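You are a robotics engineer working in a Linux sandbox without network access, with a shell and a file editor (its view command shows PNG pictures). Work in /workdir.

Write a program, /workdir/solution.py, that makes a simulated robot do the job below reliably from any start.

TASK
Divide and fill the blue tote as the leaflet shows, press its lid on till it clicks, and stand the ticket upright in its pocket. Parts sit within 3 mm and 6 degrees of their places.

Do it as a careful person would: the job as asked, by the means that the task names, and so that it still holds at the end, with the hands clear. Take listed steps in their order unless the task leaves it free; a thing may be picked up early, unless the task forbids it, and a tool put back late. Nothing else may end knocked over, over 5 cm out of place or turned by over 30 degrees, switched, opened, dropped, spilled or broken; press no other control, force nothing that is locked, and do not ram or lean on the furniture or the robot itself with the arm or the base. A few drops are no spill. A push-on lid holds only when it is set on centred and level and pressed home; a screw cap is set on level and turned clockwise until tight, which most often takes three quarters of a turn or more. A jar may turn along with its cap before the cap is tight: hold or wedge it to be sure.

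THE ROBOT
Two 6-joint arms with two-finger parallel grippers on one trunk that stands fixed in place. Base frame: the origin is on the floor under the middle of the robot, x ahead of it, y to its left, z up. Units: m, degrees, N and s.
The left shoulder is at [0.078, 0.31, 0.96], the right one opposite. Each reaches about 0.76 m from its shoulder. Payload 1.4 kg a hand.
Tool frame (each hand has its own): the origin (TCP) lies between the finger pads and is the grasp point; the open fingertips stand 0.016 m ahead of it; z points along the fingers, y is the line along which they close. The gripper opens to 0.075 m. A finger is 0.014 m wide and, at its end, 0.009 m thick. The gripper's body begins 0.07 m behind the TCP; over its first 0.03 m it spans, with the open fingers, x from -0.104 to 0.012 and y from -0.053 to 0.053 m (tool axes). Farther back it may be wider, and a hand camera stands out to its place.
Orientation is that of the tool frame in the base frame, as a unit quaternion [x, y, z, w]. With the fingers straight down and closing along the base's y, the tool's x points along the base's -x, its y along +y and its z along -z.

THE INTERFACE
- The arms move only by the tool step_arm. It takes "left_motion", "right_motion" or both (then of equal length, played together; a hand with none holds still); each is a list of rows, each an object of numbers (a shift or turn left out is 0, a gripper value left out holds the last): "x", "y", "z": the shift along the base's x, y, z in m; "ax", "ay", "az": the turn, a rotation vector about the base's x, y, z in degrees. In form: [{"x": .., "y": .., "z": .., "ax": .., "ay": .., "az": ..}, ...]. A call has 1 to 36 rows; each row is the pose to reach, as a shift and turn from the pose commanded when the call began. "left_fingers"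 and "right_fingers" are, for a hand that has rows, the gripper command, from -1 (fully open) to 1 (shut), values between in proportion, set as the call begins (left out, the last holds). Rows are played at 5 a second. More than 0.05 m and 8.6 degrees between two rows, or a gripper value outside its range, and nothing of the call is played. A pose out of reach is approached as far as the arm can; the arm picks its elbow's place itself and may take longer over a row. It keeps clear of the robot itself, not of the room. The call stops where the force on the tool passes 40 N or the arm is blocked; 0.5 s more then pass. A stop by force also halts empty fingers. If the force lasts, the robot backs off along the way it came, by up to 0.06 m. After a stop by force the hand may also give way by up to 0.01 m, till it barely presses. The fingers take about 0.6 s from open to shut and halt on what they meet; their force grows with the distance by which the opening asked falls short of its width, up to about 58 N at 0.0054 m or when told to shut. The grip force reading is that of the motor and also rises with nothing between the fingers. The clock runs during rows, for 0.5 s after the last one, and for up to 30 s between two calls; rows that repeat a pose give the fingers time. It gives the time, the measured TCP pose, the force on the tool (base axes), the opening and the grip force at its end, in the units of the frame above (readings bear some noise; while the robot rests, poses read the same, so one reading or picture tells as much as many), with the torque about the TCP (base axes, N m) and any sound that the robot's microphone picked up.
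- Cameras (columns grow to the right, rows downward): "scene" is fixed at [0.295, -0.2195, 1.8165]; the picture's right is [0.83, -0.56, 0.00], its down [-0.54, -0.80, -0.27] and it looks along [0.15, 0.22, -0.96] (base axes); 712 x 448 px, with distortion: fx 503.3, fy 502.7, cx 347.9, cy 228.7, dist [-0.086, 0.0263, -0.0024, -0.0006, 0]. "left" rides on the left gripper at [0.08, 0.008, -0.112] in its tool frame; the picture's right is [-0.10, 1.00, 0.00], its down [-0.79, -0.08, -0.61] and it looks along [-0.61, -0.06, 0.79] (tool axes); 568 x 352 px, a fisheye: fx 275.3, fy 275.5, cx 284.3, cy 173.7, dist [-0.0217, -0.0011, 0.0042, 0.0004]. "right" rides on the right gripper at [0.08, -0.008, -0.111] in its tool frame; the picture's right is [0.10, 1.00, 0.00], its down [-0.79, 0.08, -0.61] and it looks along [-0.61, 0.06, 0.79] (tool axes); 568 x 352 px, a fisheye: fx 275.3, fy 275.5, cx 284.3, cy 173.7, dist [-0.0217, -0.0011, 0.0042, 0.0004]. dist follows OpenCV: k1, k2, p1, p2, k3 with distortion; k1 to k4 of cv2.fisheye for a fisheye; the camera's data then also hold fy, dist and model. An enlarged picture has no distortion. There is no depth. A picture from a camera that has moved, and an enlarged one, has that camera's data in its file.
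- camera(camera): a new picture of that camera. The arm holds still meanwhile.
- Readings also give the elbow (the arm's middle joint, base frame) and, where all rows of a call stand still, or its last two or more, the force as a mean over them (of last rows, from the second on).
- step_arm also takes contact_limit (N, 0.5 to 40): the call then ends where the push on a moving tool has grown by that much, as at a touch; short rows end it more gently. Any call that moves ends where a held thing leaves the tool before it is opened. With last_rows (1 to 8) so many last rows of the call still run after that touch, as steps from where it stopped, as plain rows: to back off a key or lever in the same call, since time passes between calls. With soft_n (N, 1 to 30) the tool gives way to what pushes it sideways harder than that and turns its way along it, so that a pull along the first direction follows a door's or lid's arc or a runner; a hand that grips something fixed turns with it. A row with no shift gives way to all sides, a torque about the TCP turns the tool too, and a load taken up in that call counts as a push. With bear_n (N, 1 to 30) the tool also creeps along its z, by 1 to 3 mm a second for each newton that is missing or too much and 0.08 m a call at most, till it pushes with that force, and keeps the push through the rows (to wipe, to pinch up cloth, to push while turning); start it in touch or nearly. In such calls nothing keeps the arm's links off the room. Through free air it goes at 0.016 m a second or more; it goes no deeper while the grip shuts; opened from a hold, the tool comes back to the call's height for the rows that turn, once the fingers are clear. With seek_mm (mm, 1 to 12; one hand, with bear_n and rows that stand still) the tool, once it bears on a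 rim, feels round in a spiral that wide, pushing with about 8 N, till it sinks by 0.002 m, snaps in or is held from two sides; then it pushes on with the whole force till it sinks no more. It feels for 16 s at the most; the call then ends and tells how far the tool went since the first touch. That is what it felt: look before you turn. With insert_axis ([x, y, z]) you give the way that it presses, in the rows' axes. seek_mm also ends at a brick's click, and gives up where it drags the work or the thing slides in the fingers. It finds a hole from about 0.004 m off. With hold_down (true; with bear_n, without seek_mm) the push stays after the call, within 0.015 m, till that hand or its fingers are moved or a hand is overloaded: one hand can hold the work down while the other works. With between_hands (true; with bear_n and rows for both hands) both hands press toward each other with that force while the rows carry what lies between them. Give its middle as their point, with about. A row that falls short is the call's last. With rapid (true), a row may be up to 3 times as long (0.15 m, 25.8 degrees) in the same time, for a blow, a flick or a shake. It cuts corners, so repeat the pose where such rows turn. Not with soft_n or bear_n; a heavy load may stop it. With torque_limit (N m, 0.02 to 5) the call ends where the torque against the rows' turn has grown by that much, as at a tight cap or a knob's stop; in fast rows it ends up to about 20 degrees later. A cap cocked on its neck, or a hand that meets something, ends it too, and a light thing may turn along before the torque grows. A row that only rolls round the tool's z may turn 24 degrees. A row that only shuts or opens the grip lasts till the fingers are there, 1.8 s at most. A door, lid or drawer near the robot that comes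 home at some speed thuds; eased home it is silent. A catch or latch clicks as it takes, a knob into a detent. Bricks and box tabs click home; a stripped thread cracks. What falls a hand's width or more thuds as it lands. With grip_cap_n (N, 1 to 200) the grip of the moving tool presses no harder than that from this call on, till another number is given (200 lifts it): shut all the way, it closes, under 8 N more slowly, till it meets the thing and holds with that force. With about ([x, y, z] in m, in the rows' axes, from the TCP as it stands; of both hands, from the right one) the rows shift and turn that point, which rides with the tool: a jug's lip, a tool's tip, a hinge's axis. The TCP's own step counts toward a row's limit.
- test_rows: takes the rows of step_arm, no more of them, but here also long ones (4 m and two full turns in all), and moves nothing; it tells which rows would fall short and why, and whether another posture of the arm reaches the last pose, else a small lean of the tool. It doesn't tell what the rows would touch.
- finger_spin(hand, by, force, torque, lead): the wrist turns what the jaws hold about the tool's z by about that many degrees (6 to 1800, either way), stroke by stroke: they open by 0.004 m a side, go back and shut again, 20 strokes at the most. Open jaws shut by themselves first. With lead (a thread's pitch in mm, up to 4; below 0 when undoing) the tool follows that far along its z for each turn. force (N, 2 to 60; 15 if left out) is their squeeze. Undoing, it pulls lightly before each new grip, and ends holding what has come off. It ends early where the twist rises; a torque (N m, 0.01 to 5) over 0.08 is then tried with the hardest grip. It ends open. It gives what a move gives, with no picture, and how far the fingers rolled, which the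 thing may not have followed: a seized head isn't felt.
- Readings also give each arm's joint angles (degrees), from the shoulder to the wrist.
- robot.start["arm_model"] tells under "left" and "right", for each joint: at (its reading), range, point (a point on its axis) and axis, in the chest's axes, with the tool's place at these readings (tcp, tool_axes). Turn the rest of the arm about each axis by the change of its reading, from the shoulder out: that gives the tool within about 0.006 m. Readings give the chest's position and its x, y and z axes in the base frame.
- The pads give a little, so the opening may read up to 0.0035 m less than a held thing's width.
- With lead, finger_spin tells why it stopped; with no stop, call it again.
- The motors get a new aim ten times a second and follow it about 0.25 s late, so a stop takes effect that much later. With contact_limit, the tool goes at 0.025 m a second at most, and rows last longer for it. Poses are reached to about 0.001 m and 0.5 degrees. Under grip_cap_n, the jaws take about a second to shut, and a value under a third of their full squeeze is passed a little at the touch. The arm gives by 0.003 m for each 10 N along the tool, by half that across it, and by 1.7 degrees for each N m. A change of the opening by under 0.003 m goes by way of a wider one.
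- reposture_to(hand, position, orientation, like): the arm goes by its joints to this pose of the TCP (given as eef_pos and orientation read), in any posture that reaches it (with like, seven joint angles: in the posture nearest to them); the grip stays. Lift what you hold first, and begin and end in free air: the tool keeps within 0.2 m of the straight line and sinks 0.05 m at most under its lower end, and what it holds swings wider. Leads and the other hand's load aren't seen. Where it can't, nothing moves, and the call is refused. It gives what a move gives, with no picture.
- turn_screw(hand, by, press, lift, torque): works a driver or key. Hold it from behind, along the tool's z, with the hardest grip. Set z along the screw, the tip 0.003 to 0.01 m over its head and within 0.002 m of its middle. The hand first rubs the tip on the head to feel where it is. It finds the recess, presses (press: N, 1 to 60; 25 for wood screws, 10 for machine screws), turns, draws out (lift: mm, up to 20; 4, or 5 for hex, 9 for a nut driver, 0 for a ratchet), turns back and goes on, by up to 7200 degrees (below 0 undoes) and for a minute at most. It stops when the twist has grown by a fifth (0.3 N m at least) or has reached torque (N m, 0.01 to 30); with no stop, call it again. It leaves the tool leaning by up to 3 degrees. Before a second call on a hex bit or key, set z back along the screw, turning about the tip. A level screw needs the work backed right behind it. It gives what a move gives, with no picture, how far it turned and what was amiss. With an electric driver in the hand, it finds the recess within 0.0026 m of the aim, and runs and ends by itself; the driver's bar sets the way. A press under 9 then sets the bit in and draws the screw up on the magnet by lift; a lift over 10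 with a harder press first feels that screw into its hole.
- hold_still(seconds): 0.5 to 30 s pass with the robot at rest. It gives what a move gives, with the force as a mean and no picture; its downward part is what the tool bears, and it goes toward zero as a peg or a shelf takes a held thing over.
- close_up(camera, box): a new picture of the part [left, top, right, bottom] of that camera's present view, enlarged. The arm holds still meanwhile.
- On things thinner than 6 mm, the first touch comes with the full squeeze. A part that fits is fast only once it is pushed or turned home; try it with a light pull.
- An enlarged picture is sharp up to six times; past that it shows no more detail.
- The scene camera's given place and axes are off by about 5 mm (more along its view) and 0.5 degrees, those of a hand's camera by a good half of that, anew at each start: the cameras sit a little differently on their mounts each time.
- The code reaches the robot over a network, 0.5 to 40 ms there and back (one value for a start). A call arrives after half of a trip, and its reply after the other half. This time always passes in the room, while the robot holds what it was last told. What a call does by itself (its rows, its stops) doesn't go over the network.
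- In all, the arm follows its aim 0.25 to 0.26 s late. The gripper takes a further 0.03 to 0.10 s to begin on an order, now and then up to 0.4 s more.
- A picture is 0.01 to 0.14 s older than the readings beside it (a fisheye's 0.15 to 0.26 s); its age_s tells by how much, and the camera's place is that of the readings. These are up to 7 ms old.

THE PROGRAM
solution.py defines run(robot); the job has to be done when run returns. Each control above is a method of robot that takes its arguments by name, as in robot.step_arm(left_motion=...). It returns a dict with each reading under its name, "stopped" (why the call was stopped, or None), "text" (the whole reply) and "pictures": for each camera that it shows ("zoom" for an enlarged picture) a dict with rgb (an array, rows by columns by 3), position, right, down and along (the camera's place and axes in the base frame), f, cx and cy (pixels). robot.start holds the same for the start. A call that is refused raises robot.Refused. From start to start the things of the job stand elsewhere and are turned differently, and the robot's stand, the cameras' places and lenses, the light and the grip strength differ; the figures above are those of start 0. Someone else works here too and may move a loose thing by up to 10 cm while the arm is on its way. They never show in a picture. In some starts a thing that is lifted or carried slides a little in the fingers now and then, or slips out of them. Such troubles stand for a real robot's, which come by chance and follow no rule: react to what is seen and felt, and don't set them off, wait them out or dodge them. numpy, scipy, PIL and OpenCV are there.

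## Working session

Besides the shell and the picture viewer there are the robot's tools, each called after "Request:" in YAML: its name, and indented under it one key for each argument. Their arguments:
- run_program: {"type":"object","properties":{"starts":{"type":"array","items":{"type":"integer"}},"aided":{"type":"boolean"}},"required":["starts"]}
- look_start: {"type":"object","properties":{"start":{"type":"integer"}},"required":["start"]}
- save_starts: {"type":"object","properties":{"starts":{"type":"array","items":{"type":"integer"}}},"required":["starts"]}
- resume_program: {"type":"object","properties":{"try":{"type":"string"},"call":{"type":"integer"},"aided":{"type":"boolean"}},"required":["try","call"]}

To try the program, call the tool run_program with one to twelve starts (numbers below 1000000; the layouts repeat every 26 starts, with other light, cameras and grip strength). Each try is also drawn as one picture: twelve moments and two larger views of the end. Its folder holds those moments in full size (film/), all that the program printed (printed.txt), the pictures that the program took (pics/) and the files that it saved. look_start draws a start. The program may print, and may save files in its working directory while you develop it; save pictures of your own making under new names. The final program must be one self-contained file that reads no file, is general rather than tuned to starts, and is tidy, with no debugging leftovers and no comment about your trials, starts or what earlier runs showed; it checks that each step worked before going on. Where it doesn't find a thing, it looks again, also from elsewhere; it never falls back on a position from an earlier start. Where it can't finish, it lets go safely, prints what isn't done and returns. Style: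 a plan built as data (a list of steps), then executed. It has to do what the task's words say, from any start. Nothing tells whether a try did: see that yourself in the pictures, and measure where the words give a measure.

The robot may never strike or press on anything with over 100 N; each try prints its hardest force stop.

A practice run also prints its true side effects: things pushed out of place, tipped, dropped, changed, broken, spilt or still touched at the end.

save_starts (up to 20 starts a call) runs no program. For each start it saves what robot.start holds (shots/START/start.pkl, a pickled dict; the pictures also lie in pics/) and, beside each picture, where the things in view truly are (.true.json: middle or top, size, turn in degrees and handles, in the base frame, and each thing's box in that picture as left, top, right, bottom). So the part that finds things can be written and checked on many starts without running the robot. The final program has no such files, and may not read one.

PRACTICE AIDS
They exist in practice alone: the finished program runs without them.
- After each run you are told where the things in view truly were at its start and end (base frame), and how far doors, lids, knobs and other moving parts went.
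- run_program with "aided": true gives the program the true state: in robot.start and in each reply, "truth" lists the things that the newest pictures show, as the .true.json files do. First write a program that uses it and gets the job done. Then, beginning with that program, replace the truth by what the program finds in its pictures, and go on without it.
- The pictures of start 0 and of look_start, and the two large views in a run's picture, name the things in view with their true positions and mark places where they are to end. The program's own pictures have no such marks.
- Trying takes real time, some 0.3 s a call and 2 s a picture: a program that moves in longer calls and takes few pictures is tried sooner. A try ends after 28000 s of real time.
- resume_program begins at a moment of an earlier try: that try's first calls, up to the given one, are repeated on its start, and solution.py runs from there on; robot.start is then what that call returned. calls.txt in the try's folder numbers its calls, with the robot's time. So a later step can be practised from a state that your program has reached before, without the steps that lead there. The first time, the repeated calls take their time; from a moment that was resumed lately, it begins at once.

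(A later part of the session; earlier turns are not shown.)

```bash
cd /workdir/dev; cat src/d_vision.py src/e_arm.py
```

```text
# ---------------------------------------------------------------- finding things in pictures

def ramp(value, low, high):
    return np.clip((value - low) / (high - low), 0, 1)


def likeness(colour, rgb):
    """How well each pixel suits a thing of that colour, from 0 to 1."""
    red, green, blue = np.moveaxis(rgb, -1, 0)
    bright = np.maximum(np.maximum(red, green), blue)
    scale = bright + 15
    if colour == "blue":
        return ramp((blue - np.maximum(red, green)) / scale, 0.15, 0.35)
    if colour == "red":
        return ramp((red - np.maximum(green, blue)) / scale, 0.25, 0.45)
    if colour == "yellow":
        return np.interp((np.minimum(red, green) - blue) / scale, (0, 0.15, 0.3, 0.45), (0, 0.35, 0.35, 1)).astype(np.float32)
    if colour == "wood":
        return ramp((red - blue) / scale, 0.12, 0.22) * ramp((green - blue) / scale, 0.5, 0.4) * ramp(bright, 30, 90)
    plain = ramp((bright - np.minimum(np.minimum(red, green), blue)) / scale, 0.35, 0.2)
    if colour == "grey":
        return plain * ramp((blue - red) / scale, -0.18, -0.06) * ramp(bright, 45, 75)
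    if colour == "steel":
        return plain * ramp((blue - red) / scale, -0.3, -0.15)
    if colour == "paper":
        return np.maximum(likeness("grey", rgb), ramp((green - np.maximum(red, blue)) / scale, 0.05, 0.2))
    if colour == "black":
        return plain * ramp(bright, 140, 95)
    return np.ones_like(bright)


def edge_strength(step, inside, outside):
    """How much a colour step looks like the border of a thing whose colour lies inside."""
    return step / (step + 10) * inside * (1 - 0.4 * outside)


def peaks(totals, grid, floor, yaws, count):
    """The standing poses with the highest totals, given for each yaw and grid point."""
    best, found = totals.max(0), []
    while len(found) < count and best.max() > 0.25:
        index = np.unravel_index(best.argmax(), best.shape)
        found.append(standing(*grid[index][:2], floor, yaws[totals[:, index[0], index[1]].argmax()]))
        best[np.linalg.norm(grid - grid[index], axis=2) < 20] = 0
    return found


class View:
    """An enlarged picture of a hand camera, with the part that the hands leave free."""

    def __init__(self, picture, arm, hands):
        self.arm, self.q = arm, arm.q
        self.focal, self.centre = picture["f"], np.array([picture["cx"], picture["cy"]])
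        self.rgb = cv2.GaussianBlur(picture["rgb"].astype(np.float32), (0, 0), 0.8)
        self.free = np.zeros(self.rgb.shape[:2], np.uint8)
        self.free[4:-4, 4:-4] = 1
        for hand in hands:
            for piece in hand_pieces(hand.width):
                pixels, depth = self.project(place(hand.pose, piece))
                if depth.min() > 5:
                    hull = cv2.convexHull(pixels.clip(-1e4, 1e4).astype(np.int32))
                    cv2.fillConvexPoly(self.free, hull, 0)
                    cv2.polylines(self.free, [hull], True, 0, int(4 * self.focal / max(depth.mean(), 120)) + 1)

    @property
    def eye(self):
        return self.arm.eye_at(self.q)

    def project(self, points):
        local = place(inverse(self.eye), points)
        return self.centre + self.focal * local[..., :2] / np.maximum(local[..., 2:], 1), local[..., 2]

    def sample(self, image, pixels, mode=cv2.INTER_LINEAR):
        return cv2.remap(image, pixels.astype(np.float32), None, mode)

    def shows(self, points):
        pixels, depth = self.project(points)
        free = self.sample(self.free, pixels.reshape(-1, *pixels.shape[-2:]), cv2.INTER_NEAREST)
        return (depth > 20) & (free.reshape(depth.shape) > 0)

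    def lattice(self, area, height, cell):
        """A level grid of points over as much of an area as the view shows."""
        def grid(low, high, step):
            return np.stack(np.meshgrid(*map(np.arange, low, high, (step, step)), height), -1)[:, :, 0]

        rough = grid(*area, 15).reshape(-1, 3)
        rough = rough[self.shows(rough), :2] if self.shows(rough).any() else rough[:1, :2]
        return grid(rough.min(0) - 15, rough.max(0) + 15, cell)

    def search(self, group, floor, area, yaws, cell, count):
        """Likely standing poses of a group within `area`, from the edge of its top face."""
        height = group[0][0].height
        group = [(shape, pose) for shape, pose in group if abs(shape.height - height) < 8]
        grid = self.lattice(area, floor + height, cell)
        seen = self.shows(grid)
        plan = self.sample(self.rgb, self.project(grid)[0])
        directions = [np.array([np.cos(a), np.sin(a)]) for a in np.arange(16) * np.pi / 8]
        slack = np.ones((3, 3) if len(yaws) > 1 else (1, 1), np.uint8)

        def moved(image, by):
            return cv2.warpAffine(image, np.float32([[1, 0, -by[0]], [0, 1, -by[1]]]), image.shape[1::-1],
                                  borderMode=cv2.BORDER_REPLICATE)

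        steps = [np.linalg.norm(moved(plan, way) - moved(plan, -way), axis=2) for way in directions[:8]]
        evidence = {}
        for colour in {shape.colour for shape, _ in group}:
            like = likeness(colour, plan)
            for k, way in enumerate(directions):
                strength = edge_strength(steps[k % 8], moved(like, -way), moved(like, way))
                evidence[colour, k] = np.pad(cv2.dilate(np.where(seen, strength, np.float32(0.15)), slack), 100)
        totals = np.zeros((len(yaws),) + seen.shape, np.float32)
        rows, columns = seen.shape
        for total, yaw in zip(totals, yaws):
            used = 0
            for shape, pose in group:
                pose = turn("z", yaw) @ pose
                points, normals = shape.top_edge()
                for point, normal in zip(place(pose, points), normals @ pose[:3, :3].T):
                    column, row = np.round(point[:2] / cell).astype(int) + 100
                    total += evidence[shape.colour, round(bearing(normal) / 22.5) % 16][row:row + rows, column:column + columns]
                used += len(points)
            total /= used
        return peaks(totals, grid, floor, yaws, count)

    def search_toppled(self, tube, offset, floor, area, count):
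        """Likely places of a tube on its side, from the two lines and two arcs that bound it."""
        grid, yaws = self.lattice(area, floor + offset[2, 3], 3), np.arange(0, 180, 12)
        sight = self.eye[:3, 3] - grid
        totals = np.zeros((len(yaws),) + grid.shape[:2], np.float32)
        for total, yaw in zip(totals, yaws):
            axis = turn("z", yaw)[:3, 0]
            side = np.cross(axis, sight)
            side /= np.linalg.norm(side, axis=2, keepdims=True)
            front = np.cross(side, axis) * np.sign(sight @ axis)[..., None]
            border = [(along * axis + sign * tube.radius * side, sign * side) for along in (-20, 0, 20) for sign in (-1, 1)]
            for end, (across, bulge) in itertools.product((-1, 1), ((-0.5, 0.87), (0.5, 0.87))):
                spoke = across * side - end * bulge * front
                border.append((30 * end * axis + tube.radius * spoke, 0.6 * (end * axis + spoke)))
            for point, outward in border:
                inside, outside = (self.sample(self.rgb, self.project(grid + point + way * outward)[0]) for way in (-2.2, 2.2))
                strength = edge_strength(np.linalg.norm(inside - outside, axis=2) / 2, *likeness(tube.colour, np.stack([inside, outside])))
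                total += np.where(self.shows(grid + point), strength, 0.15) / len(border)
        return peaks(totals, grid, floor, yaws, count)

    def contour(self, group, pose, others, grazing=0):
        """The visible contour of a group: pixels, normals, colours and how the pose moves them."""
        eye = self.eye[:3, 3]
        bodies = [(shape, pose @ offset) for shape, offset in group] + list(others)
        parts, colours = [], []
        for index, (shape, at) in enumerate(bodies[:len(group)]):
            points, along, outward = shape.outline(place(inverse(at), eye), grazing)
            points, along, outward = place(at, points), along @ at[:3, :3].T, outward @ at[:3, :3].T
            keep = self.shows(points) if len(points) else np.zeros(0, bool)
            for other, there in bodies[:index] + bodies[index + 1:]:
                local = inverse(there)
                keep[keep] = ~other.hides(place(local, eye), place(local, points[keep]))
            parts.append(np.stack([points, along, outward])[:, keep])
            colours += [shape.colour] * keep.sum()
        points, along, outward = np.concatenate(parts, axis=1)
        pixels, depth = self.project(points)
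        tangent = self.project(points + 0.1 * along)[0] - pixels
        normal = tangent[:, ::-1] * [1, -1] / (np.linalg.norm(tangent, axis=1, keepdims=True) + 1e-12)
        normal *= np.sign(((self.project(points + 0.1 * outward)[0] - pixels) * normal).sum(1))[:, None]
        local = place(inverse(pose), points)
        slope = np.stack([((self.project(place(pose @ twist(step), local))[0] - pixels) * normal).sum(1) / 0.01
                          for step in 0.01 * np.eye(6)], 1)
        return pixels, normal, np.array(colours), slope, depth

    def belies(self, group, pose):
        """Whether a tube's match lies on paper, which is paler than the table, or is a glint without highlights."""
        pixels, normal, _, _, depth = self.contour(group, pose, ())
        pale = self.rgb.min(2)
        table = np.average(pale, weights=likeness("wood", self.rgb) + 1e-6)
        rings = [pixels + normal * (step * self.focal / depth)[:, None] for step in (4, -2, -4, -6, -8, -10)]
        beside, *within = self.sample(pale, np.array(rings)) / table
        dim, bright = np.percentile(within, (10, 90))
        return np.median(beside) > 1.2 or group[0][0] is GLINT and bright < max(1.25, dim + 0.5)

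    def edges(self, pixels, normal, colours, reach):
        """The strongest edges along each normal: their offsets in pixels and their strengths."""
        offsets = np.arange(-reach - 3, reach + 4)
        line = pixels[:, None] + offsets[None, :, None] * normal[:, None]
        across = (normal[:, ::-1] * [1, -1])[:, None]
        rgb = sum(self.sample(self.rgb, line + k * across) for k in (-1.5, 0, 1.5)) / 3
        like = np.zeros(rgb.shape[:2], np.float32)
        for colour in set(colours):
            like[colours == colour] = likeness(colour, rgb[colours == colour])
        step = np.linalg.norm(rgb[:, 2:] - rgb[:, :-2], axis=2)
        before, peak, after = step[:, 1:-3], step[:, 2:-2], step[:, 3:-1]
        strength = edge_strength(peak, np.maximum(like[:, 1:-5], like[:, 2:-4]), like[:, 5:-1])
        strength *= (peak >= before) & (peak > after) & (self.sample(self.free, line[:, 3:-3], cv2.INTER_NEAREST) > 0)
        exact = offsets[3:-3] + 0.5 * (before - after) / np.minimum(before - 2 * peak + after, -1e-6)
        best = np.argsort(-strength, axis=1)[:, :6]
        return np.take_along_axis(exact, best, 1), np.take_along_axis(strength, best, 1)

    def fit(self, group, guess, spread, others=()):
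        """Match a group to the picture; a blue wall seen at a flat angle may mirror the table and not show."""
        matches = [self.match(group, guess, spread, others, grazing) for grazing in ((0, 0.2) if group[0][0].colour == "blue" else (0,))]
        return max(matches, key=lambda match: match.merit - 0.02 * np.square(untwist(inverse(guess) @ match.pose) / spread).sum())

    def match(self, group, guess, spread, others, grazing):
        """Lay a group's contour on the picture's edges, from a guess with the given standard deviations."""
        random = np.random.default_rng(0)
        pose, prior = guess, np.diag(1 / np.square(np.array(spread, float)))
        scatter = np.linalg.inv(prior)
        for stage in range(4):
            pixels, normal, colours, slope, depth = self.contour(group, pose, others, grazing)
            if len(pixels) < 20:
                return Match(guess, prior, 0.0, len(pixels))
            blur = np.sqrt(((slope @ scatter) * slope).sum(1))
            offsets, strengths = self.edges(pixels, normal, colours, int(np.clip(2.5 * np.percentile(blur, 90), 4, 90)))
            away = untwist(inverse(guess) @ pose)
            change = np.zeros(6)
            if stage < 2:
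                some = slice(None, None, len(pixels) // 150 + 1)
                for _ in range(3):
                    width = np.maximum(0.4 * np.sqrt(((slope[some] @ scatter) * slope[some]).sum(1)), 1.2)[:, None]
                    trials = np.vstack([change, random.multivariate_normal(change, scatter, 400)])
                    miss = ((trials @ slope[some].T)[..., None] - offsets[some]) / width
                    merit = (strengths[some] / (1 + miss**2)).max(2).mean(1)
                    merit -= 0.004 * (((trials + away) @ prior) * (trials + away)).sum(1)
                    elite = trials[np.argsort(-merit)[:12]]
                    scatter = 0.2 * scatter + 0.6 * np.cov(elite.T)
                    change = elite[:3].mean(0)
            unit = np.maximum(0.25 * self.focal / depth, 0.8)
            for width in (3, 2, 1.5, 1, 1) if stage else ():
                miss = offsets - (slope @ change)[:, None]
                merit = strengths / (1 + (miss / (width * unit[:, None]))**2)**2
                pick = np.arange(len(pixels)), merit.argmax(1)
                weight = merit[pick] / (1.5 * unit)**2
                information = slope.T @ (weight[:, None] * slope) + prior
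                change += np.linalg.solve(information, slope.T @ (weight * miss[pick]) - prior @ (away + change))
            pose = pose @ twist(change)
            if stage:
                scatter = 9 * np.linalg.inv(information)
        return Match(pose, information, float(np.minimum(merit[pick] / 0.4, 1).mean()), len(pixels))


class Match:
    """A fitted pose, its information matrix, and the share of its contour points that lie on edges."""

    def __init__(self, pose, information, score, points):
        self.pose, self.information, self.score, self.points = pose, information, score, points
        self.merit = score * points / (points + 100)

    def flipped(self):
        signs = np.array([-1, -1, 1, -1, -1, 1])
        return Match(self.pose @ turn("z", 180), self.information * np.outer(signs, signs), self.score, self.points)


# ---------------------------------------------------------------- moving the arms

OPEN, FULL_FORCE = 75.0, 200
ROW_SHIFT, ROW_TURN = 42.0, 7.5
RUN_UP = np.array([1.5, 0, 2.0, 0, 2.0, 2.5])
SLACK = np.array([0, 1.1, 1.1, 0.9, 0, 0])
OVERRUN = np.array([5, 2, 4, 2, 2, 3])


class Trouble(Exception):
    """A step didn't go as it should."""


class Arm:
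    """One arm. Its poses are those that the camera calibration takes for the true ones."""

    def __init__(self, robot, side):
        self.robot, self.side, self.sign = robot, side, 1 if side == "left" else -1
        self.lens = robot.start["pictures"][side]
        self.offset, self.heard = np.zeros(6), ""
        self.read(robot.start)
        self.aim = forward(self.sign, self.q)
        camera = shift(*1000 * np.array(self.lens["position"]))
        camera[:3, :3] = Rotation.from_matrix(np.transpose([self.lens[k] for k in ("right", "down", "along")])).as_matrix()
        tool = shift(*1000 * np.array(robot.start[side + "_eef_pos"]))
        tool[:3, :3] = Rotation.from_quat(robot.start[side + "_orientation"]).as_matrix()
        self.mount = self.nominal_mount = inverse(tool) @ camera
        self.target = self.pose

    def read(self, reply):
        self.reply, self.q = reply, np.delete(reply[self.side + "_joint angles"], 2)
        self.heard += str(reply.get("heard", ""))
        self.width = 1000 * reply[self.side + "_width"]

    @property
    def pose(self):
        return forward(self.sign, self.q + self.offset)

    def eye_at(self, q):
        return forward(self.sign, q + self.offset) @ self.mount

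    def joints(self, pose):
        return backward(self.sign, pose) - self.offset

    def margin(self, pose):
        """How many degrees the nearest joint stays from the end of its range."""
        q = self.joints(pose)
        return min((q - JOINT_LOW).min(), (JOINT_HIGH - q).min())

    def radial(self, point):
        return bearing(point[:3] - arm_base(self.sign))

    def within_reach(self, pose):
        """The pose, drawn towards the shoulder as far as the elbow needs."""
        way = turn("z", self.radial(pose[:, 3]))[:3, 0]
        for _ in range(100):
            q = self.joints(pose)
            if q[2] < JOINT_LOW[2]:
                pose = shift(*-3 * way) @ pose
            elif q[3] > JOINT_HIGH[3] - 2:
                pose = shift(*-2 * way[:2], -2) @ pose
            else:
                break
        return pose

    def play(self, path, width=None, **options):
        """Send a list of joint positions as rows; tell whether they were all played."""
        path = list(np.clip(path, JOINT_LOW - OVERRUN, JOINT_HIGH + OVERRUN))
        poses = [forward(self.sign, q) for start, end in zip([backward(self.sign, self.aim)] + path, path)
                 for q in self.rows_to(start, end, ROW_SHIFT + 5)]
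        if width is not None:
            options[self.side + "_fingers"] = float(np.clip(1 - 2 * width / OPEN, -1, 1))
        for first in range(0, len(poses), 20):
            rows = [dict(zip(("x", "y", "z", "ax", "ay", "az"),
                             map(float, np.r_[(pose - self.aim)[:3, 3] / 1000, untwist(pose @ inverse(self.aim))[3:]])))
                    for pose in poses[first:first + 20]]
            self.read(self.robot.step_arm(**{self.side + "_motion": rows}, **options))
            self.aim = poses[first + len(rows) - 1]
            if self.reply["stopped"] or any(words in self.reply["text"] for words in ("commanded pose now", "out of reach")):
                self.aim, self.target = forward(self.sign, self.q), self.pose
                if self.reply["stopped"]:
                    raise Trouble(f"the {self.side} arm stopped: {self.reply['stopped']}")
                return False
        return True

    def rows_to(self, start, end, step=ROW_SHIFT):
        """Joint positions from `start` to `end`, evenly spaced, the height changing evenly too."""
        heights = forward(self.sign, start)[2, 3], forward(self.sign, end)[2, 3]
        for count in itertools.count(1):
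            poses = [forward(self.sign, q) for q in np.linspace(start, end, count + 1)]
            moves = np.array([untwist(inverse(a) @ b) for a, b in zip(poses, poses[1:])])
            if np.linalg.norm(moves[:, :3], axis=1).max() <= step and np.linalg.norm(moves[:, 3:], axis=1).max() <= ROW_TURN:
                break
        return [backward(self.sign, shift(z=max(0, z - pose[2, 3])) @ pose).clip(JOINT_LOW - OVERRUN, JOINT_HIGH + OVERRUN)
                for pose, z in zip(poses, np.linspace(*heights, count + 1))][1:-1] + [end]

    def move(self, *poses, step=ROW_SHIFT, rest=0, **options):
        """Go through the poses, pausing for a row at each corner and for `rest` rows at the end."""
        path = [backward(self.sign, self.aim)]
        for pose in poses:
            path += self.rows_to(path[-1], self.joints(pose), step)
            path.append(path[-1])
        self.target = poses[-1]
        return self.play(path[1:-1] + path[-1:] * rest, **options)

    def settle(self, pose, rise=30, **options):
        """Come down on a pose with every joint running its usual way, so that friction repeats."""
        end, above = self.joints(pose), self.joints(self.within_reach(shift(z=rise) @ pose))
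        above[1] = min(above[1], end[1] - 2.3)
        outside = above - RUN_UP * np.where(end - above > -0.3, 1, -1)
        path = [backward(self.sign, self.aim)]
        if self.target[2, 3] < pose[2, 3] + rise - 5:
            lifted = self.within_reach(shift(z=pose[2, 3] + rise - self.target[2, 3]) @ self.target)
            path += self.rows_to(path[-1], self.joints(lifted))
            path.append(path[-1])
        path += self.rows_to(path[-1], outside) + [outside, (outside + above) / 2, above]
        path += self.rows_to(above, end, 11) + [end, end]
        self.target = pose
        if self.play(path[1:], **options) and np.linalg.norm((self.pose - pose)[:3, 3]) < 25:
            note("miss", self.q - end, end - above)
            miss = untwist(inverse(self.aim) @ forward(self.sign, self.q))
            trust = np.clip(abs(miss) / [3, 3, 3, 1.2, 1.2, 1.2], 0.3, 0.8)
            self.aim = self.aim @ twist(trust * miss)

    def drag(self, pose):
        """Go to a pose against friction, adding to each joint's aim what it still falls short by."""
        end, extra = self.joints(pose), np.zeros(6)
        self.move(pose, step=5, rest=2)
        for _ in range(4):
            extra = np.clip(extra + 0.8 * (end - self.q), -6, 6)
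            self.play([end + extra] * 3)

    def lift(self, height, **options):
        """Rise straight up: the joints first take up their slack, so that they all start together."""
        start = self.joints(self.target)
        self.target = self.within_reach(shift(z=height) @ self.target)
        low = self.joints(self.within_reach(shift(z=min(height, 25)) @ forward(self.sign, start + self.offset)))
        slack = SLACK * np.clip((low - start) / 0.5, -1, 1)
        path = [start] + self.rows_to(start, low, 9) + self.rows_to(low, self.joints(self.target), 25)
        return self.play([backward(self.sign, self.aim)] + [q + slack for q in path + path[-1:]], **options)

    def pressing(self, pose, depth):
        """The joint positions that make the springy arm push straight down at a pose."""
        q = self.joints(pose)
        lever = np.array([forward(self.sign, q + step)[2, 3] - forward(self.sign, q)[2, 3] for step in np.eye(6)])
        return q - depth * lever / (lever @ lever)

    def grip(self, width, force=FULL_FORCE):
        """Move the fingers; the jolt of their meeting a thing can stop the call, which is then repeated."""
        for _ in range(2):
            with contextlib.suppress(Trouble):
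                return self.play([backward(self.sign, self.aim)] * (3 if force == FULL_FORCE else 7), width, grip_cap_n=force)
        raise Trouble(f"the {self.side} fingers are hindered")

    def photograph(self, points):
        """An enlarged picture that holds the given points, as far as the camera sees them."""
        local = place(inverse(self.eye_at(self.q)), points)
        off_axis = np.hypot(local[:, 0], local[:, 1]) + 1e-9
        pixels = local[:, :2] * (self.lens["f"] * np.arctan2(off_axis, local[:, 2]) / off_axis)[:, None]
        pixels += self.lens["cx"], self.lens["cy"]
        low, high = pixels.min(0).clip([60, 0], [440, 190]), pixels.max(0).clip([120, 60], [508, 260])
        box = [int(v) for v in np.r_[low, np.maximum(high, low + 60)]]
        return self.robot.close_up(camera=self.side, box=box)["pictures"]["zoom"]

    def viewpoint(self, point, distance, heading, tilt, lean=0.0):
        """The tool pose from which the camera sees a point well clear of the fingers."""
        pose = pointing(heading, tilt, lean)
        return shift(*(point[:3] - place(pose @ self.mount, distance * np.array([0, -0.29, 0.96])))) @ pose
```

```bash
cd /workdir/dev; cat src/f_world.py src/g_scene.py src/h_plan.py; cat rp.py xa.py
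```

```text
# ---------------------------------------------------------------- what stands where

class Thing:
    """A thing that stands by itself, or is fixed to a base: the rack, the tote or an arm."""

    def __init__(self, shape, pose, base=None):
        self.shape, self.name = shape, shape.name
        self.in_place, self.tries = False, 0
        self.put(pose, base)

    def put(self, pose, base=None):
        self.base, self.local = base, pose if base is None else inverse(base.pose) @ pose

    @property
    def pose(self):
        return self.local if self.base is None else self.base.pose @ self.local

    @property
    def position(self):
        return self.pose[:3, 3]


def alone(shape):
    return [(shape, np.eye(4))]


def levelled(pose, floor):
    return standing(*pose[:2, 3], floor, bearing(pose[:, 0]))


def apart(first, second):
    return np.hypot(*(first - second)[:2, 3])


def clearance(points, bodies):
    """The least distance between some points and some (shape, pose) pairs, up to 30."""
    least = 30
    for shape, pose in bodies:
        local = (points - pose[:3, 3]) @ pose[:3, :3]
        near = local[:, 0]**2 + local[:, 1]**2 < (shape.span + least)**2
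        if near.any():
            least = min(least, shape.distance(local[near]).min())
    return least


def calibrate(sightings):
    """Set the arms' joint offsets and camera mounts so that the sightings agree and stand level.

    A sighting is a view, the match found in it, the thing seen and the height it stands on.
    """
    arms = list({view.arm: 0 for view, _, _, _ in sightings})
    floors = {thing: floor for _, _, thing, floor in sightings}
    starts = {thing: levelled(thing.pose, floor) for thing, floor in floors.items()}
    play = np.array([0.25, 0.12, 0.12, 0.12, 0.15, 0.15])
    seen = []
    for view, match, thing, _ in sightings:
        relative = inverse(view.eye) @ match.pose
        sway = np.transpose([untwist(inverse(match.pose) @ view.arm.eye_at(view.q + step) @ relative) for step in np.diag(play)])
        noise = 4 * np.linalg.inv(match.information) + sway @ sway.T + np.diag([0.3, 0.3, 0.3, 0.1, 0.1, 0.1])**2
        seen.append((view, relative, thing, np.linalg.inv(np.linalg.cholesky(noise))))
    spread = np.r_[np.tile([1.5] * 6 + [2.0] * 3 + [0.3] * 3, len(arms)),
                   np.ravel([[50, 50, 1.5, 0.8, 0.8, 20] if thing.shape is TOTE else [50, 50, 0.3, 0.1, 0.1, 20] for thing in starts])]

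    def residuals(scaled):
        values = (scaled * spread).reshape(-1, 6)
        for arm, offset, mount in zip(arms, values[0::2], values[1::2]):
            arm.offset, arm.mount = offset, arm.nominal_mount @ twist(mount)
        poses = {thing: start @ twist(value) for (thing, start), value in zip(starts.items(), values[2 * len(arms):])}
        errors = [weight @ untwist(inverse(poses[thing]) @ view.eye @ relative) for view, relative, thing, weight in seen]
        for thing, pose in poses.items():
            thing.put(pose)
        return np.concatenate([error / (1 + error @ error / 25)**0.25 for error in errors] + [scaled])

    errors = residuals(least_squares(residuals, np.zeros(len(spread)), max_nfev=15).x)
    note("chi", np.linalg.norm(errors[:6 * len(seen)].reshape(-1, 6), axis=1), [arm.offset for arm in arms])


AREA = np.array([[180.0, -520.0], [860.0, 580.0]])
ROUGH, NEAR, CLOSE = (5, 5, 10, 2.5, 2.5, 3), (6, 6, 4, 1, 1, 3), (2, 2, 2, 0.7, 0.7, 1)
LYING = 3, 6, 6, 3, 0.7, 0.1
RACK_FLOOR = TABLE + 6
RACKED = [(SHORT, 38), (SHORT, 76), (LONG, -38), (LONG, 0), (TICKET, -76)]
TUBES, PLATES = (SLEEVE, FERRULE, SPACER), (LONG, SHORT, TICKET)
ALL_ROUND = (0, 0, 290), (60, 15, 290), (0, 38, 320), (-60, 15, 290)


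def around(point, size, height=30):
    return point[:3] + np.array(list(itertools.product((-size, size), (-size, size), (0, height))))


class Scene:
    """The two arms and what they have seen of the things on the table."""

    def __init__(self, robot):
        self.left, self.right = self.arms = Arm(robot, "left"), Arm(robot, "right")
        self.tote = self.lid = self.rack = self.berth = self.rack_home = None
        self.things = []
        self.lanes = itertools.cycle((200, 130, 270))

    def view(self, arm, points):
        return View(arm.photograph(points), arm, self.arms)

    def group(self, thing):
        """The shapes by which a thing is found, the one that gives the top face first."""
        parts = [(part.shape, part.local) for part in self.things if part.base is thing and thing is self.rack]
        own = [appearance(thing.shape, thing.pose)]
        return parts + own if len(parts) > 2 else own + parts

    def others(self, thing):
        return [(other.shape, other.pose) for other in self.things
                if other is not thing and not (thing is self.rack and other.base is thing)]

    def park(self, arm):
        parked = shift(280, 380 * arm.sign, 1010) @ pointing(0)
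        if apart(arm.target, parked) > 1:
            arm.move(arm.within_reach(shift(z=max(0, 930 - arm.target[2, 3])) @ arm.target), parked)

    def call(self, arm):
        """Make room for an arm."""
        self.park(self.right if arm is self.left else self.left)

    def sweep(self):
        """Pictures of the whole table from above, each time from other places."""
        views, sideways = [], next(self.lanes)
        for arm, (x, z, tilt, near, far) in itertools.product(self.arms, ((240, 1125, 2, 230, 520), (270, 1190, 22, 430, 800))):
            self.call(arm)
            pose = pointing(0, tilt)
            pose = shift(*np.array([x, sideways * arm.sign, z]) - (pose @ arm.mount)[:3, 3]) @ pose
            arm.settle(arm.within_reach(pose), rise=5, width=0)
            for sides in (-80, 260), (170, 520):
                views.append(self.view(arm, list(itertools.product((near, far), np.multiply(sides, arm.sign), [770]))))
        return views

    def circle(self, arm, point, sides, size=95):
        """Pictures of a point from several sides, each given as a swing, a tilt and a distance; more slanted if it is far."""
        views = []
        self.call(arm)
        for swing, tilt, distance in sides:
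            poses = [arm.viewpoint(point, distance + 2 * more, arm.radial(point) + swing, tilt + more) for more in range(0, 40, 5)]
            for pose in poses + [arm.within_reach(poses[0])]:
                if arm.margin(pose) >= 0 and pose[2, 3] > 880 and np.hypot(*(pose[:3, 3] - arm_base(arm.sign))[:2]) > 170:
                    arm.settle(pose, rise=15, width=0)
                    views.append(self.view(arm, around(point, size)))
                    break
        return views

    def spot(self, views, group, floor, area=AREA, others=()):
        """Every place where the views may show a group, as (view, match), the best first."""
        (shape, offset), found = group[0], []
        tubular = isinstance(shape, Tube)
        for view in views:
            if tilt_of(offset) > 45:
                poses = view.search_toppled(shape, offset, floor, area, 6)
            elif tubular:
                poses = view.search(group, floor, area, [0], 1.5, 5)
            else:
                poses = view.search(group, floor, area, np.arange(0, 360 if shape in PLATES else 180, 5), 2.5, 2)
            for pose, flip in itertools.product(poses, (0, 180) if shape in (TOTE, CLOSED, RACK) else (0,)):
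                match = view.fit(group, pose @ turn("z", flip), (3, 3, 4, 1.5, 1.5, 5) if tubular else ROUGH, others)
                if match.score > 0.4 and not (tubular and view.belies(group, match.pose)):
                    found.append((view, match))
        return sorted(found, key=lambda pair: -pair[1].merit)

    def confirm(self, views, thing, floor):
        """The sightings of the tote or the lid, one for a view, turned the way that the views favour."""
        group, others = alone(thing.shape), self.others(thing)
        found = self.spot(views, group, floor, thing.position[:2] + [[-120], [120]], others)
        found = {view: match for view, match in found[::-1]
                 if match.score > 0.72 and match.points > 200 and apart(match.pose, thing.pose) < 50}
        if not found:
            raise Trouble(f"the {thing.name} isn't seen clearly")

        def agreeing(lead):
            cosines = {view: match.pose[:3, 0] @ lead.pose[:3, 0] for view, match in found.items()}
            return [(view, match if cosines[view] > 0 else match.flipped()) for view, match in found.items() if abs(cosines[view]) > 0.98]

        best = max(map(agreeing, found.values()), key=lambda pairs: sum(match.merit for _, match in pairs))
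        votes = [view.fit(group, match.pose, CLOSE, others).score - view.fit(group, match.flipped().pose, CLOSE, others).score
                 for view, match in best]
        note("VOTES", thing.name, np.array(votes) * 100)
        best = [(view, match.flipped() if sum(votes) < 0 else match, thing, floor) for view, match in best]
        thing.put(best[0][1].pose)
        return best

    def note_tubes(self, views):
        """Take the standing tubes from the views, forgetting those noted before."""
        self.things = [thing for thing in self.things if thing.shape not in TUBES or thing.base]
        bodies = self.others(None)
        found = [(match.merit + 0.1 * (shape is SLEEVE), shape, view, match) for shape in TUBES
                 for view, match in self.spot(views, alone(shape), TABLE, AREA, bodies)
                 if match.points > 110 and match.merit > 0.3 and clearance([match.pose[:3, 3] + [0, 0, 10]], bodies) > 8]
        found.sort(key=lambda entry: -entry[0])
        while found:
            same = [entry for entry in found if apart(entry[3].pose, found[0][3].pose) < 28]
            found = [entry for entry in found if entry not in same]
            shape = max(TUBES, key=lambda shape: sum(merit**3 for merit, kind, _, _ in same if kind is shape))
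            if sum(thing.shape is shape for thing in self.things) < 3:
                poses = [match.pose for _, kind, _, match in same if kind is shape]
                self.things.append(Thing(shape, standing(*np.median(poses, 0)[:2, 3], TABLE)))

    def survey(self):
        """Find every thing, and calibrate the arms on the tote and the lid."""
        views = self.sweep()
        pairs = [(tote, lid) for (_, tote), (_, lid) in itertools.product(
            self.spot(views, alone(TOTE), MAT), self.spot(views, alone(LID), TABLE)) if apart(tote.pose, lid.pose) > 115]
        if not pairs:
            raise Trouble("the tote and its lid aren't in sight")
        tote, lid = max(pairs, key=lambda pair: pair[0].merit + pair[1].merit)
        self.tote, self.lid = self.things = [Thing(TOTE, levelled(tote.pose, MAT)), Thing(LID, levelled(lid.pose, TABLE))]
        close = []
        for arm in self.right, self.left:
            close += self.circle(arm, self.lid.position, [(0, 25, 300)]) + self.circle(arm, self.tote.position, ALL_ROUND)
        calibrate(self.confirm(views + close, self.tote, MAT) + self.confirm(views + close, self.lid, TABLE))
        racks = self.spot(views, [(shape, shift(y=y)) for shape, y in RACKED] + alone(RACK), RACK_FLOOR, AREA, self.others(None))
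        if not racks:
            raise Trouble("the rack with the dividers isn't in sight")
        self.rack = Thing(RACK, levelled(racks[0][1].pose, RACK_FLOOR))
        self.things += [self.rack] + [Thing(shape, self.rack.pose @ shift(y=y), self.rack) for shape, y in RACKED]
        self.berth, self.rack_home = self.tote.pose, self.rack.pose
        self.note_tubes(views)
        for _ in range(2):
            if sum(thing.shape in TUBES for thing in self.things) < 9:
                note("FEW", [thing.name for thing in self.things])
                views += self.sweep()
                self.note_tubes(views)


# ---------------------------------------------------------------- choosing grips

RESERVE, TRUNK_RADIUS = 8, 182


class Hold:
    """Where the tool sits on a thing, how wide the thing is there, how far the fingers open and how hard they shut.

    The thing is let go `fall` above its goal.
    """

    def __init__(self, pose, width, opening, cost=0.0, force=FULL_FORCE, fall=0.0):
        self.pose, self.width, self.opening, self.cost, self.force, self.fall = pose, width, opening, cost, force, fall


def tip_at(x, y, z, heading, tilt):
    """The tool pose that puts the middle of the fingertips at a point."""
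    return shift(x, y, z) @ pointing(heading, tilt) @ shift(z=-16)


def holds(shape, toppled=False):
    """The ways to hold a thing; a toppled tube is held leaning enough to stand it up, or else across its middle."""
    if shape in TUBES:
        tilts, width = (52, 58) if toppled else range(22, 60, 6), 2 * shape.radius
        across = [Hold(tip_at(4, 0, z, 0, tilt), width, width + gap, abs(tilt - 105) / 25 + abs(z - 30) / 16 + 40 / gap, 16)
                  for tilt in range(75, 140, 15) for z in (14, 30, 46) for gap in (10, 22) if toppled]
        return across + [Hold(tip_at(6.5 * sine, 0, 46 + 3 * sine - deeper, 0, tilt), width, width + 22,
                              (tilt - 22) / 25 - deeper / 5, 16, max(0, deeper - 2))
                         for tilt, sine in zip(tilts, np.sin(np.radians(tilts))) for deeper in (0, 8)]
    if shape is LID:
        return [Hold(tip_at(0, 0, np.clip(20 + tilt / 2, 40, 45), heading, tilt), width, min(width + 22, OPEN), cost + abs(tilt - 28) / 25)
                for heading, width, cost in ((90, 64, 0), (0, 12, 2)) for tilt in (22, 28, 34, 40, 44, 47, 50, 53)]
    if shape is TOTE:
        return [Hold(shift(x, y) @ turn("z", heading + flip) @ tip_at(-6, 0, 30, 0, 0), 4.6, 24)
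                for x, y, heading in ((0, 56, 0), (64.5, -5.5, 90), (-64.5, -5.5, 90)) for flip in (0, 180)]
    if shape is TICKET:
        return [Hold(tip_at(0, 3, 29, 90, 0), 64, OPEN)]
    middle, depth = (0, 15) if shape is LONG else (-5.5, 12)
    return [Hold(shift(middle) @ turn("z", flip) @ tip_at(-7 + tilt / 5, 0, shape.height - depth, 0, tilt),
                 3, 24, abs(tilt - 10) / 25) for flip in (0, 180) for tilt in range(-20, 50, 10)]


def symmetries(shape, pose):
    """The turns that leave a thing as it is; for a toppled tube, those that let the hand come from above."""
    ways = [turn("z", angle) for angle in range(0, 360, 15 if shape in TUBES else 180 if shape in (LONG, LID, TICKET) else 360)]
    if tilt_of(pose) < 45:
        return ways
    return [way @ flip for way in ways if (pose @ way)[2, 0] < -0.82 for flip in (np.eye(4), shift(z=shape.height) @ turn("x", 180))]


class Grip:
    """A way of taking a thing to a goal."""

    def __init__(self, cost, arm, thing, hold, start, end):
        self.cost, self.arm, self.thing, self.hold, self.start, self.end = cost, arm, thing, hold, start, end

    def is_firm(self):
        """Whether the opening suits the thing, the pads giving a little."""
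        return max(self.hold.width - 4, 0.7) < self.arm.width < self.hold.width + 2


def effort(arm, pose, width, obstacles, reserve=0):
    """How awkward a tool pose is: infinite where it touches something or leaves less reach than `reserve`."""
    if arm.margin(pose) < 0:
        return np.inf
    beyond = place(turn("z", arm.radial(pose[:, 3])), [reserve, 0, 20])
    margin = min(arm.margin(pose), arm.margin(shift(*beyond) @ pose)) - reserve / 4
    if margin < 0:
        return np.inf
    points = place(pose, hand_points(width))
    room = min(14, points[:, 2].min() - TABLE, np.hypot(*points[points[:, 2] < 930, :2].T).min(initial=999) - TRUNK_RADIUS,
               clearance(points[points[:, 2] < 830], obstacles))
    askew = abs(arm.joints(pose)[5]) / 150 + 12 * pose[2, 1]**2
    return 6 / (margin + 4) + 16 / (room + 3) + askew if room > 0.8 else np.inf


def best_grips(arms, thing, goals, obstacles, reserve=0):
    """For each goal, the easiest way for one of the arms to take a thing there."""
    def easiest(arm, hold, pose, width, reserve=0):
        return min(((effort(arm, pose @ way @ hold.pose, width, obstacles, reserve), way) for way in symmetries(thing.shape, pose)),
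                   key=lambda pair: pair[0])

    picks = [(arm, hold, *easiest(arm, hold, thing.pose, hold.opening, reserve))
             for arm, hold in itertools.product(arms, holds(thing.shape, tilt_of(thing.pose) > 45))]
    for goal in goals:
        grips = [Grip(np.inf, None, thing, None, None, None)]
        for arm, hold, cost, start in picks:
            if cost < np.inf:
                more, end = easiest(arm, hold, shift(z=hold.fall) @ goal, hold.width + 3)
                grips.append(Grip(hold.cost + cost + more, arm, thing, hold, start, end))
        yield min(grips, key=lambda grip: grip.cost)


def best_grip(arms, thing, goal, obstacles, reserve=0):
    return next(best_grips(arms, thing, [goal], obstacles, reserve))
from dv import *
SH={s.name:s for s in (TOTE,CLOSED,LID,RACK,LONG,SHORT,TICKET,GLINT)+TUBES}
NM={'tote':'blue tote','lid':'tote lid','long divider':'long divider','short divider':'short divider','ticket':'batch ticket','red sleeve':'anodised grip sleeve','chrome ferrule':'grooved chrome ferrule','black tube':'blacked spacer tube'}
class H:
    def __init__(s,w,p): s.width,s.pose=w,p
class Run:
    def __init__(s,name):
        s.dir=(glob.glob('/workdir/runs/%s'%name) or sorted(glob.glob('/workdir/runs/%s*'%name)))[-1]; s.fits,c=pickle.load(open(s.dir+'/log.pkl','rb')); s.calls=dict(c)
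        zs=[int(l.split()[0]) for l in open(s.dir+'/calls.txt') if l.split()[-1]=='close_up']; s.files=dict(zip(zs,sorted(glob.glob(s.dir+'/pics/*zoom.png'),key=lambda p:int(p.split('/')[-1].split('_')[0]))))
        for f in s.fits: f['n']=f['view']['n']; f['G']=[(SH[n],p) for n,p in f['group']]; f['O']=[(SH[n],p) for n,p in f['others']]; f['name']=f['group'][0][0] if len(f['group'])==1 else 'rack'
    def view(s,f):
        r=f['view']; a=RecArm(r['side'],f['mount']); a.offset=f['offset']; a.q=r['q']
        raw=cv2.imread(s.files[r['n']])[...,::-1]
        off,a.offset,a.mount=a.offset,r['offset'],r['mount']
        v=View(dict(rgb=raw,f=r['f'],cx=r['c'][0],cy=r['c'][1]),a,[H(*h) for h in r['hands']]); v.raw=raw; a.offset,a.mount=off,f['mount']; return v
    def at(s,n): return [f for f in s.fits if f['n']==n]
    def pic(s,n,k=1,last=9):
        F=s.at(n)[-last:]; v=s.view(F[0]); im=overlay(v,[],k)
        for j,f in enumerate(F):
            for u in v.contour(f['G'],f['pose'],f['O'])[0]: cv2.circle(im,tuple(np.round(((u+.5)*k-.5)*8).astype(int)),6,[(0,255,0),(0,255,255),(0,0,255)][j%3],-1,cv2.LINE_AA,3)
        return im
    def table(s,a=0,b=9999):
        for f in s.fits:
            if a<=f['n']<=b and f['last']: print(f['n'],f['view']['side'][0],f['name'],'%.2f'%f['score'],f['points'],np.round(untwist(inverse(f['guess'])@f['pose']),1))
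    def truth(s,n,name): return [(np.round(np.array(t['centre'])*1e3).astype(int).tolist(),t['yaw']) for t in s.at(n)[0]['view']['truth'] or [] if t['name']==NM[name]]
    def show(s,ns,cols=3,size=None,k=1): mont([s.pic(n,k) if s.at(n) else cv2.imread(s.files[n]) for n in ns],cols,size,labels=ns)
LOUD=('FOUND','RELAY','DROP','FEW','DRAW')
def main(robot): job(robot)
```

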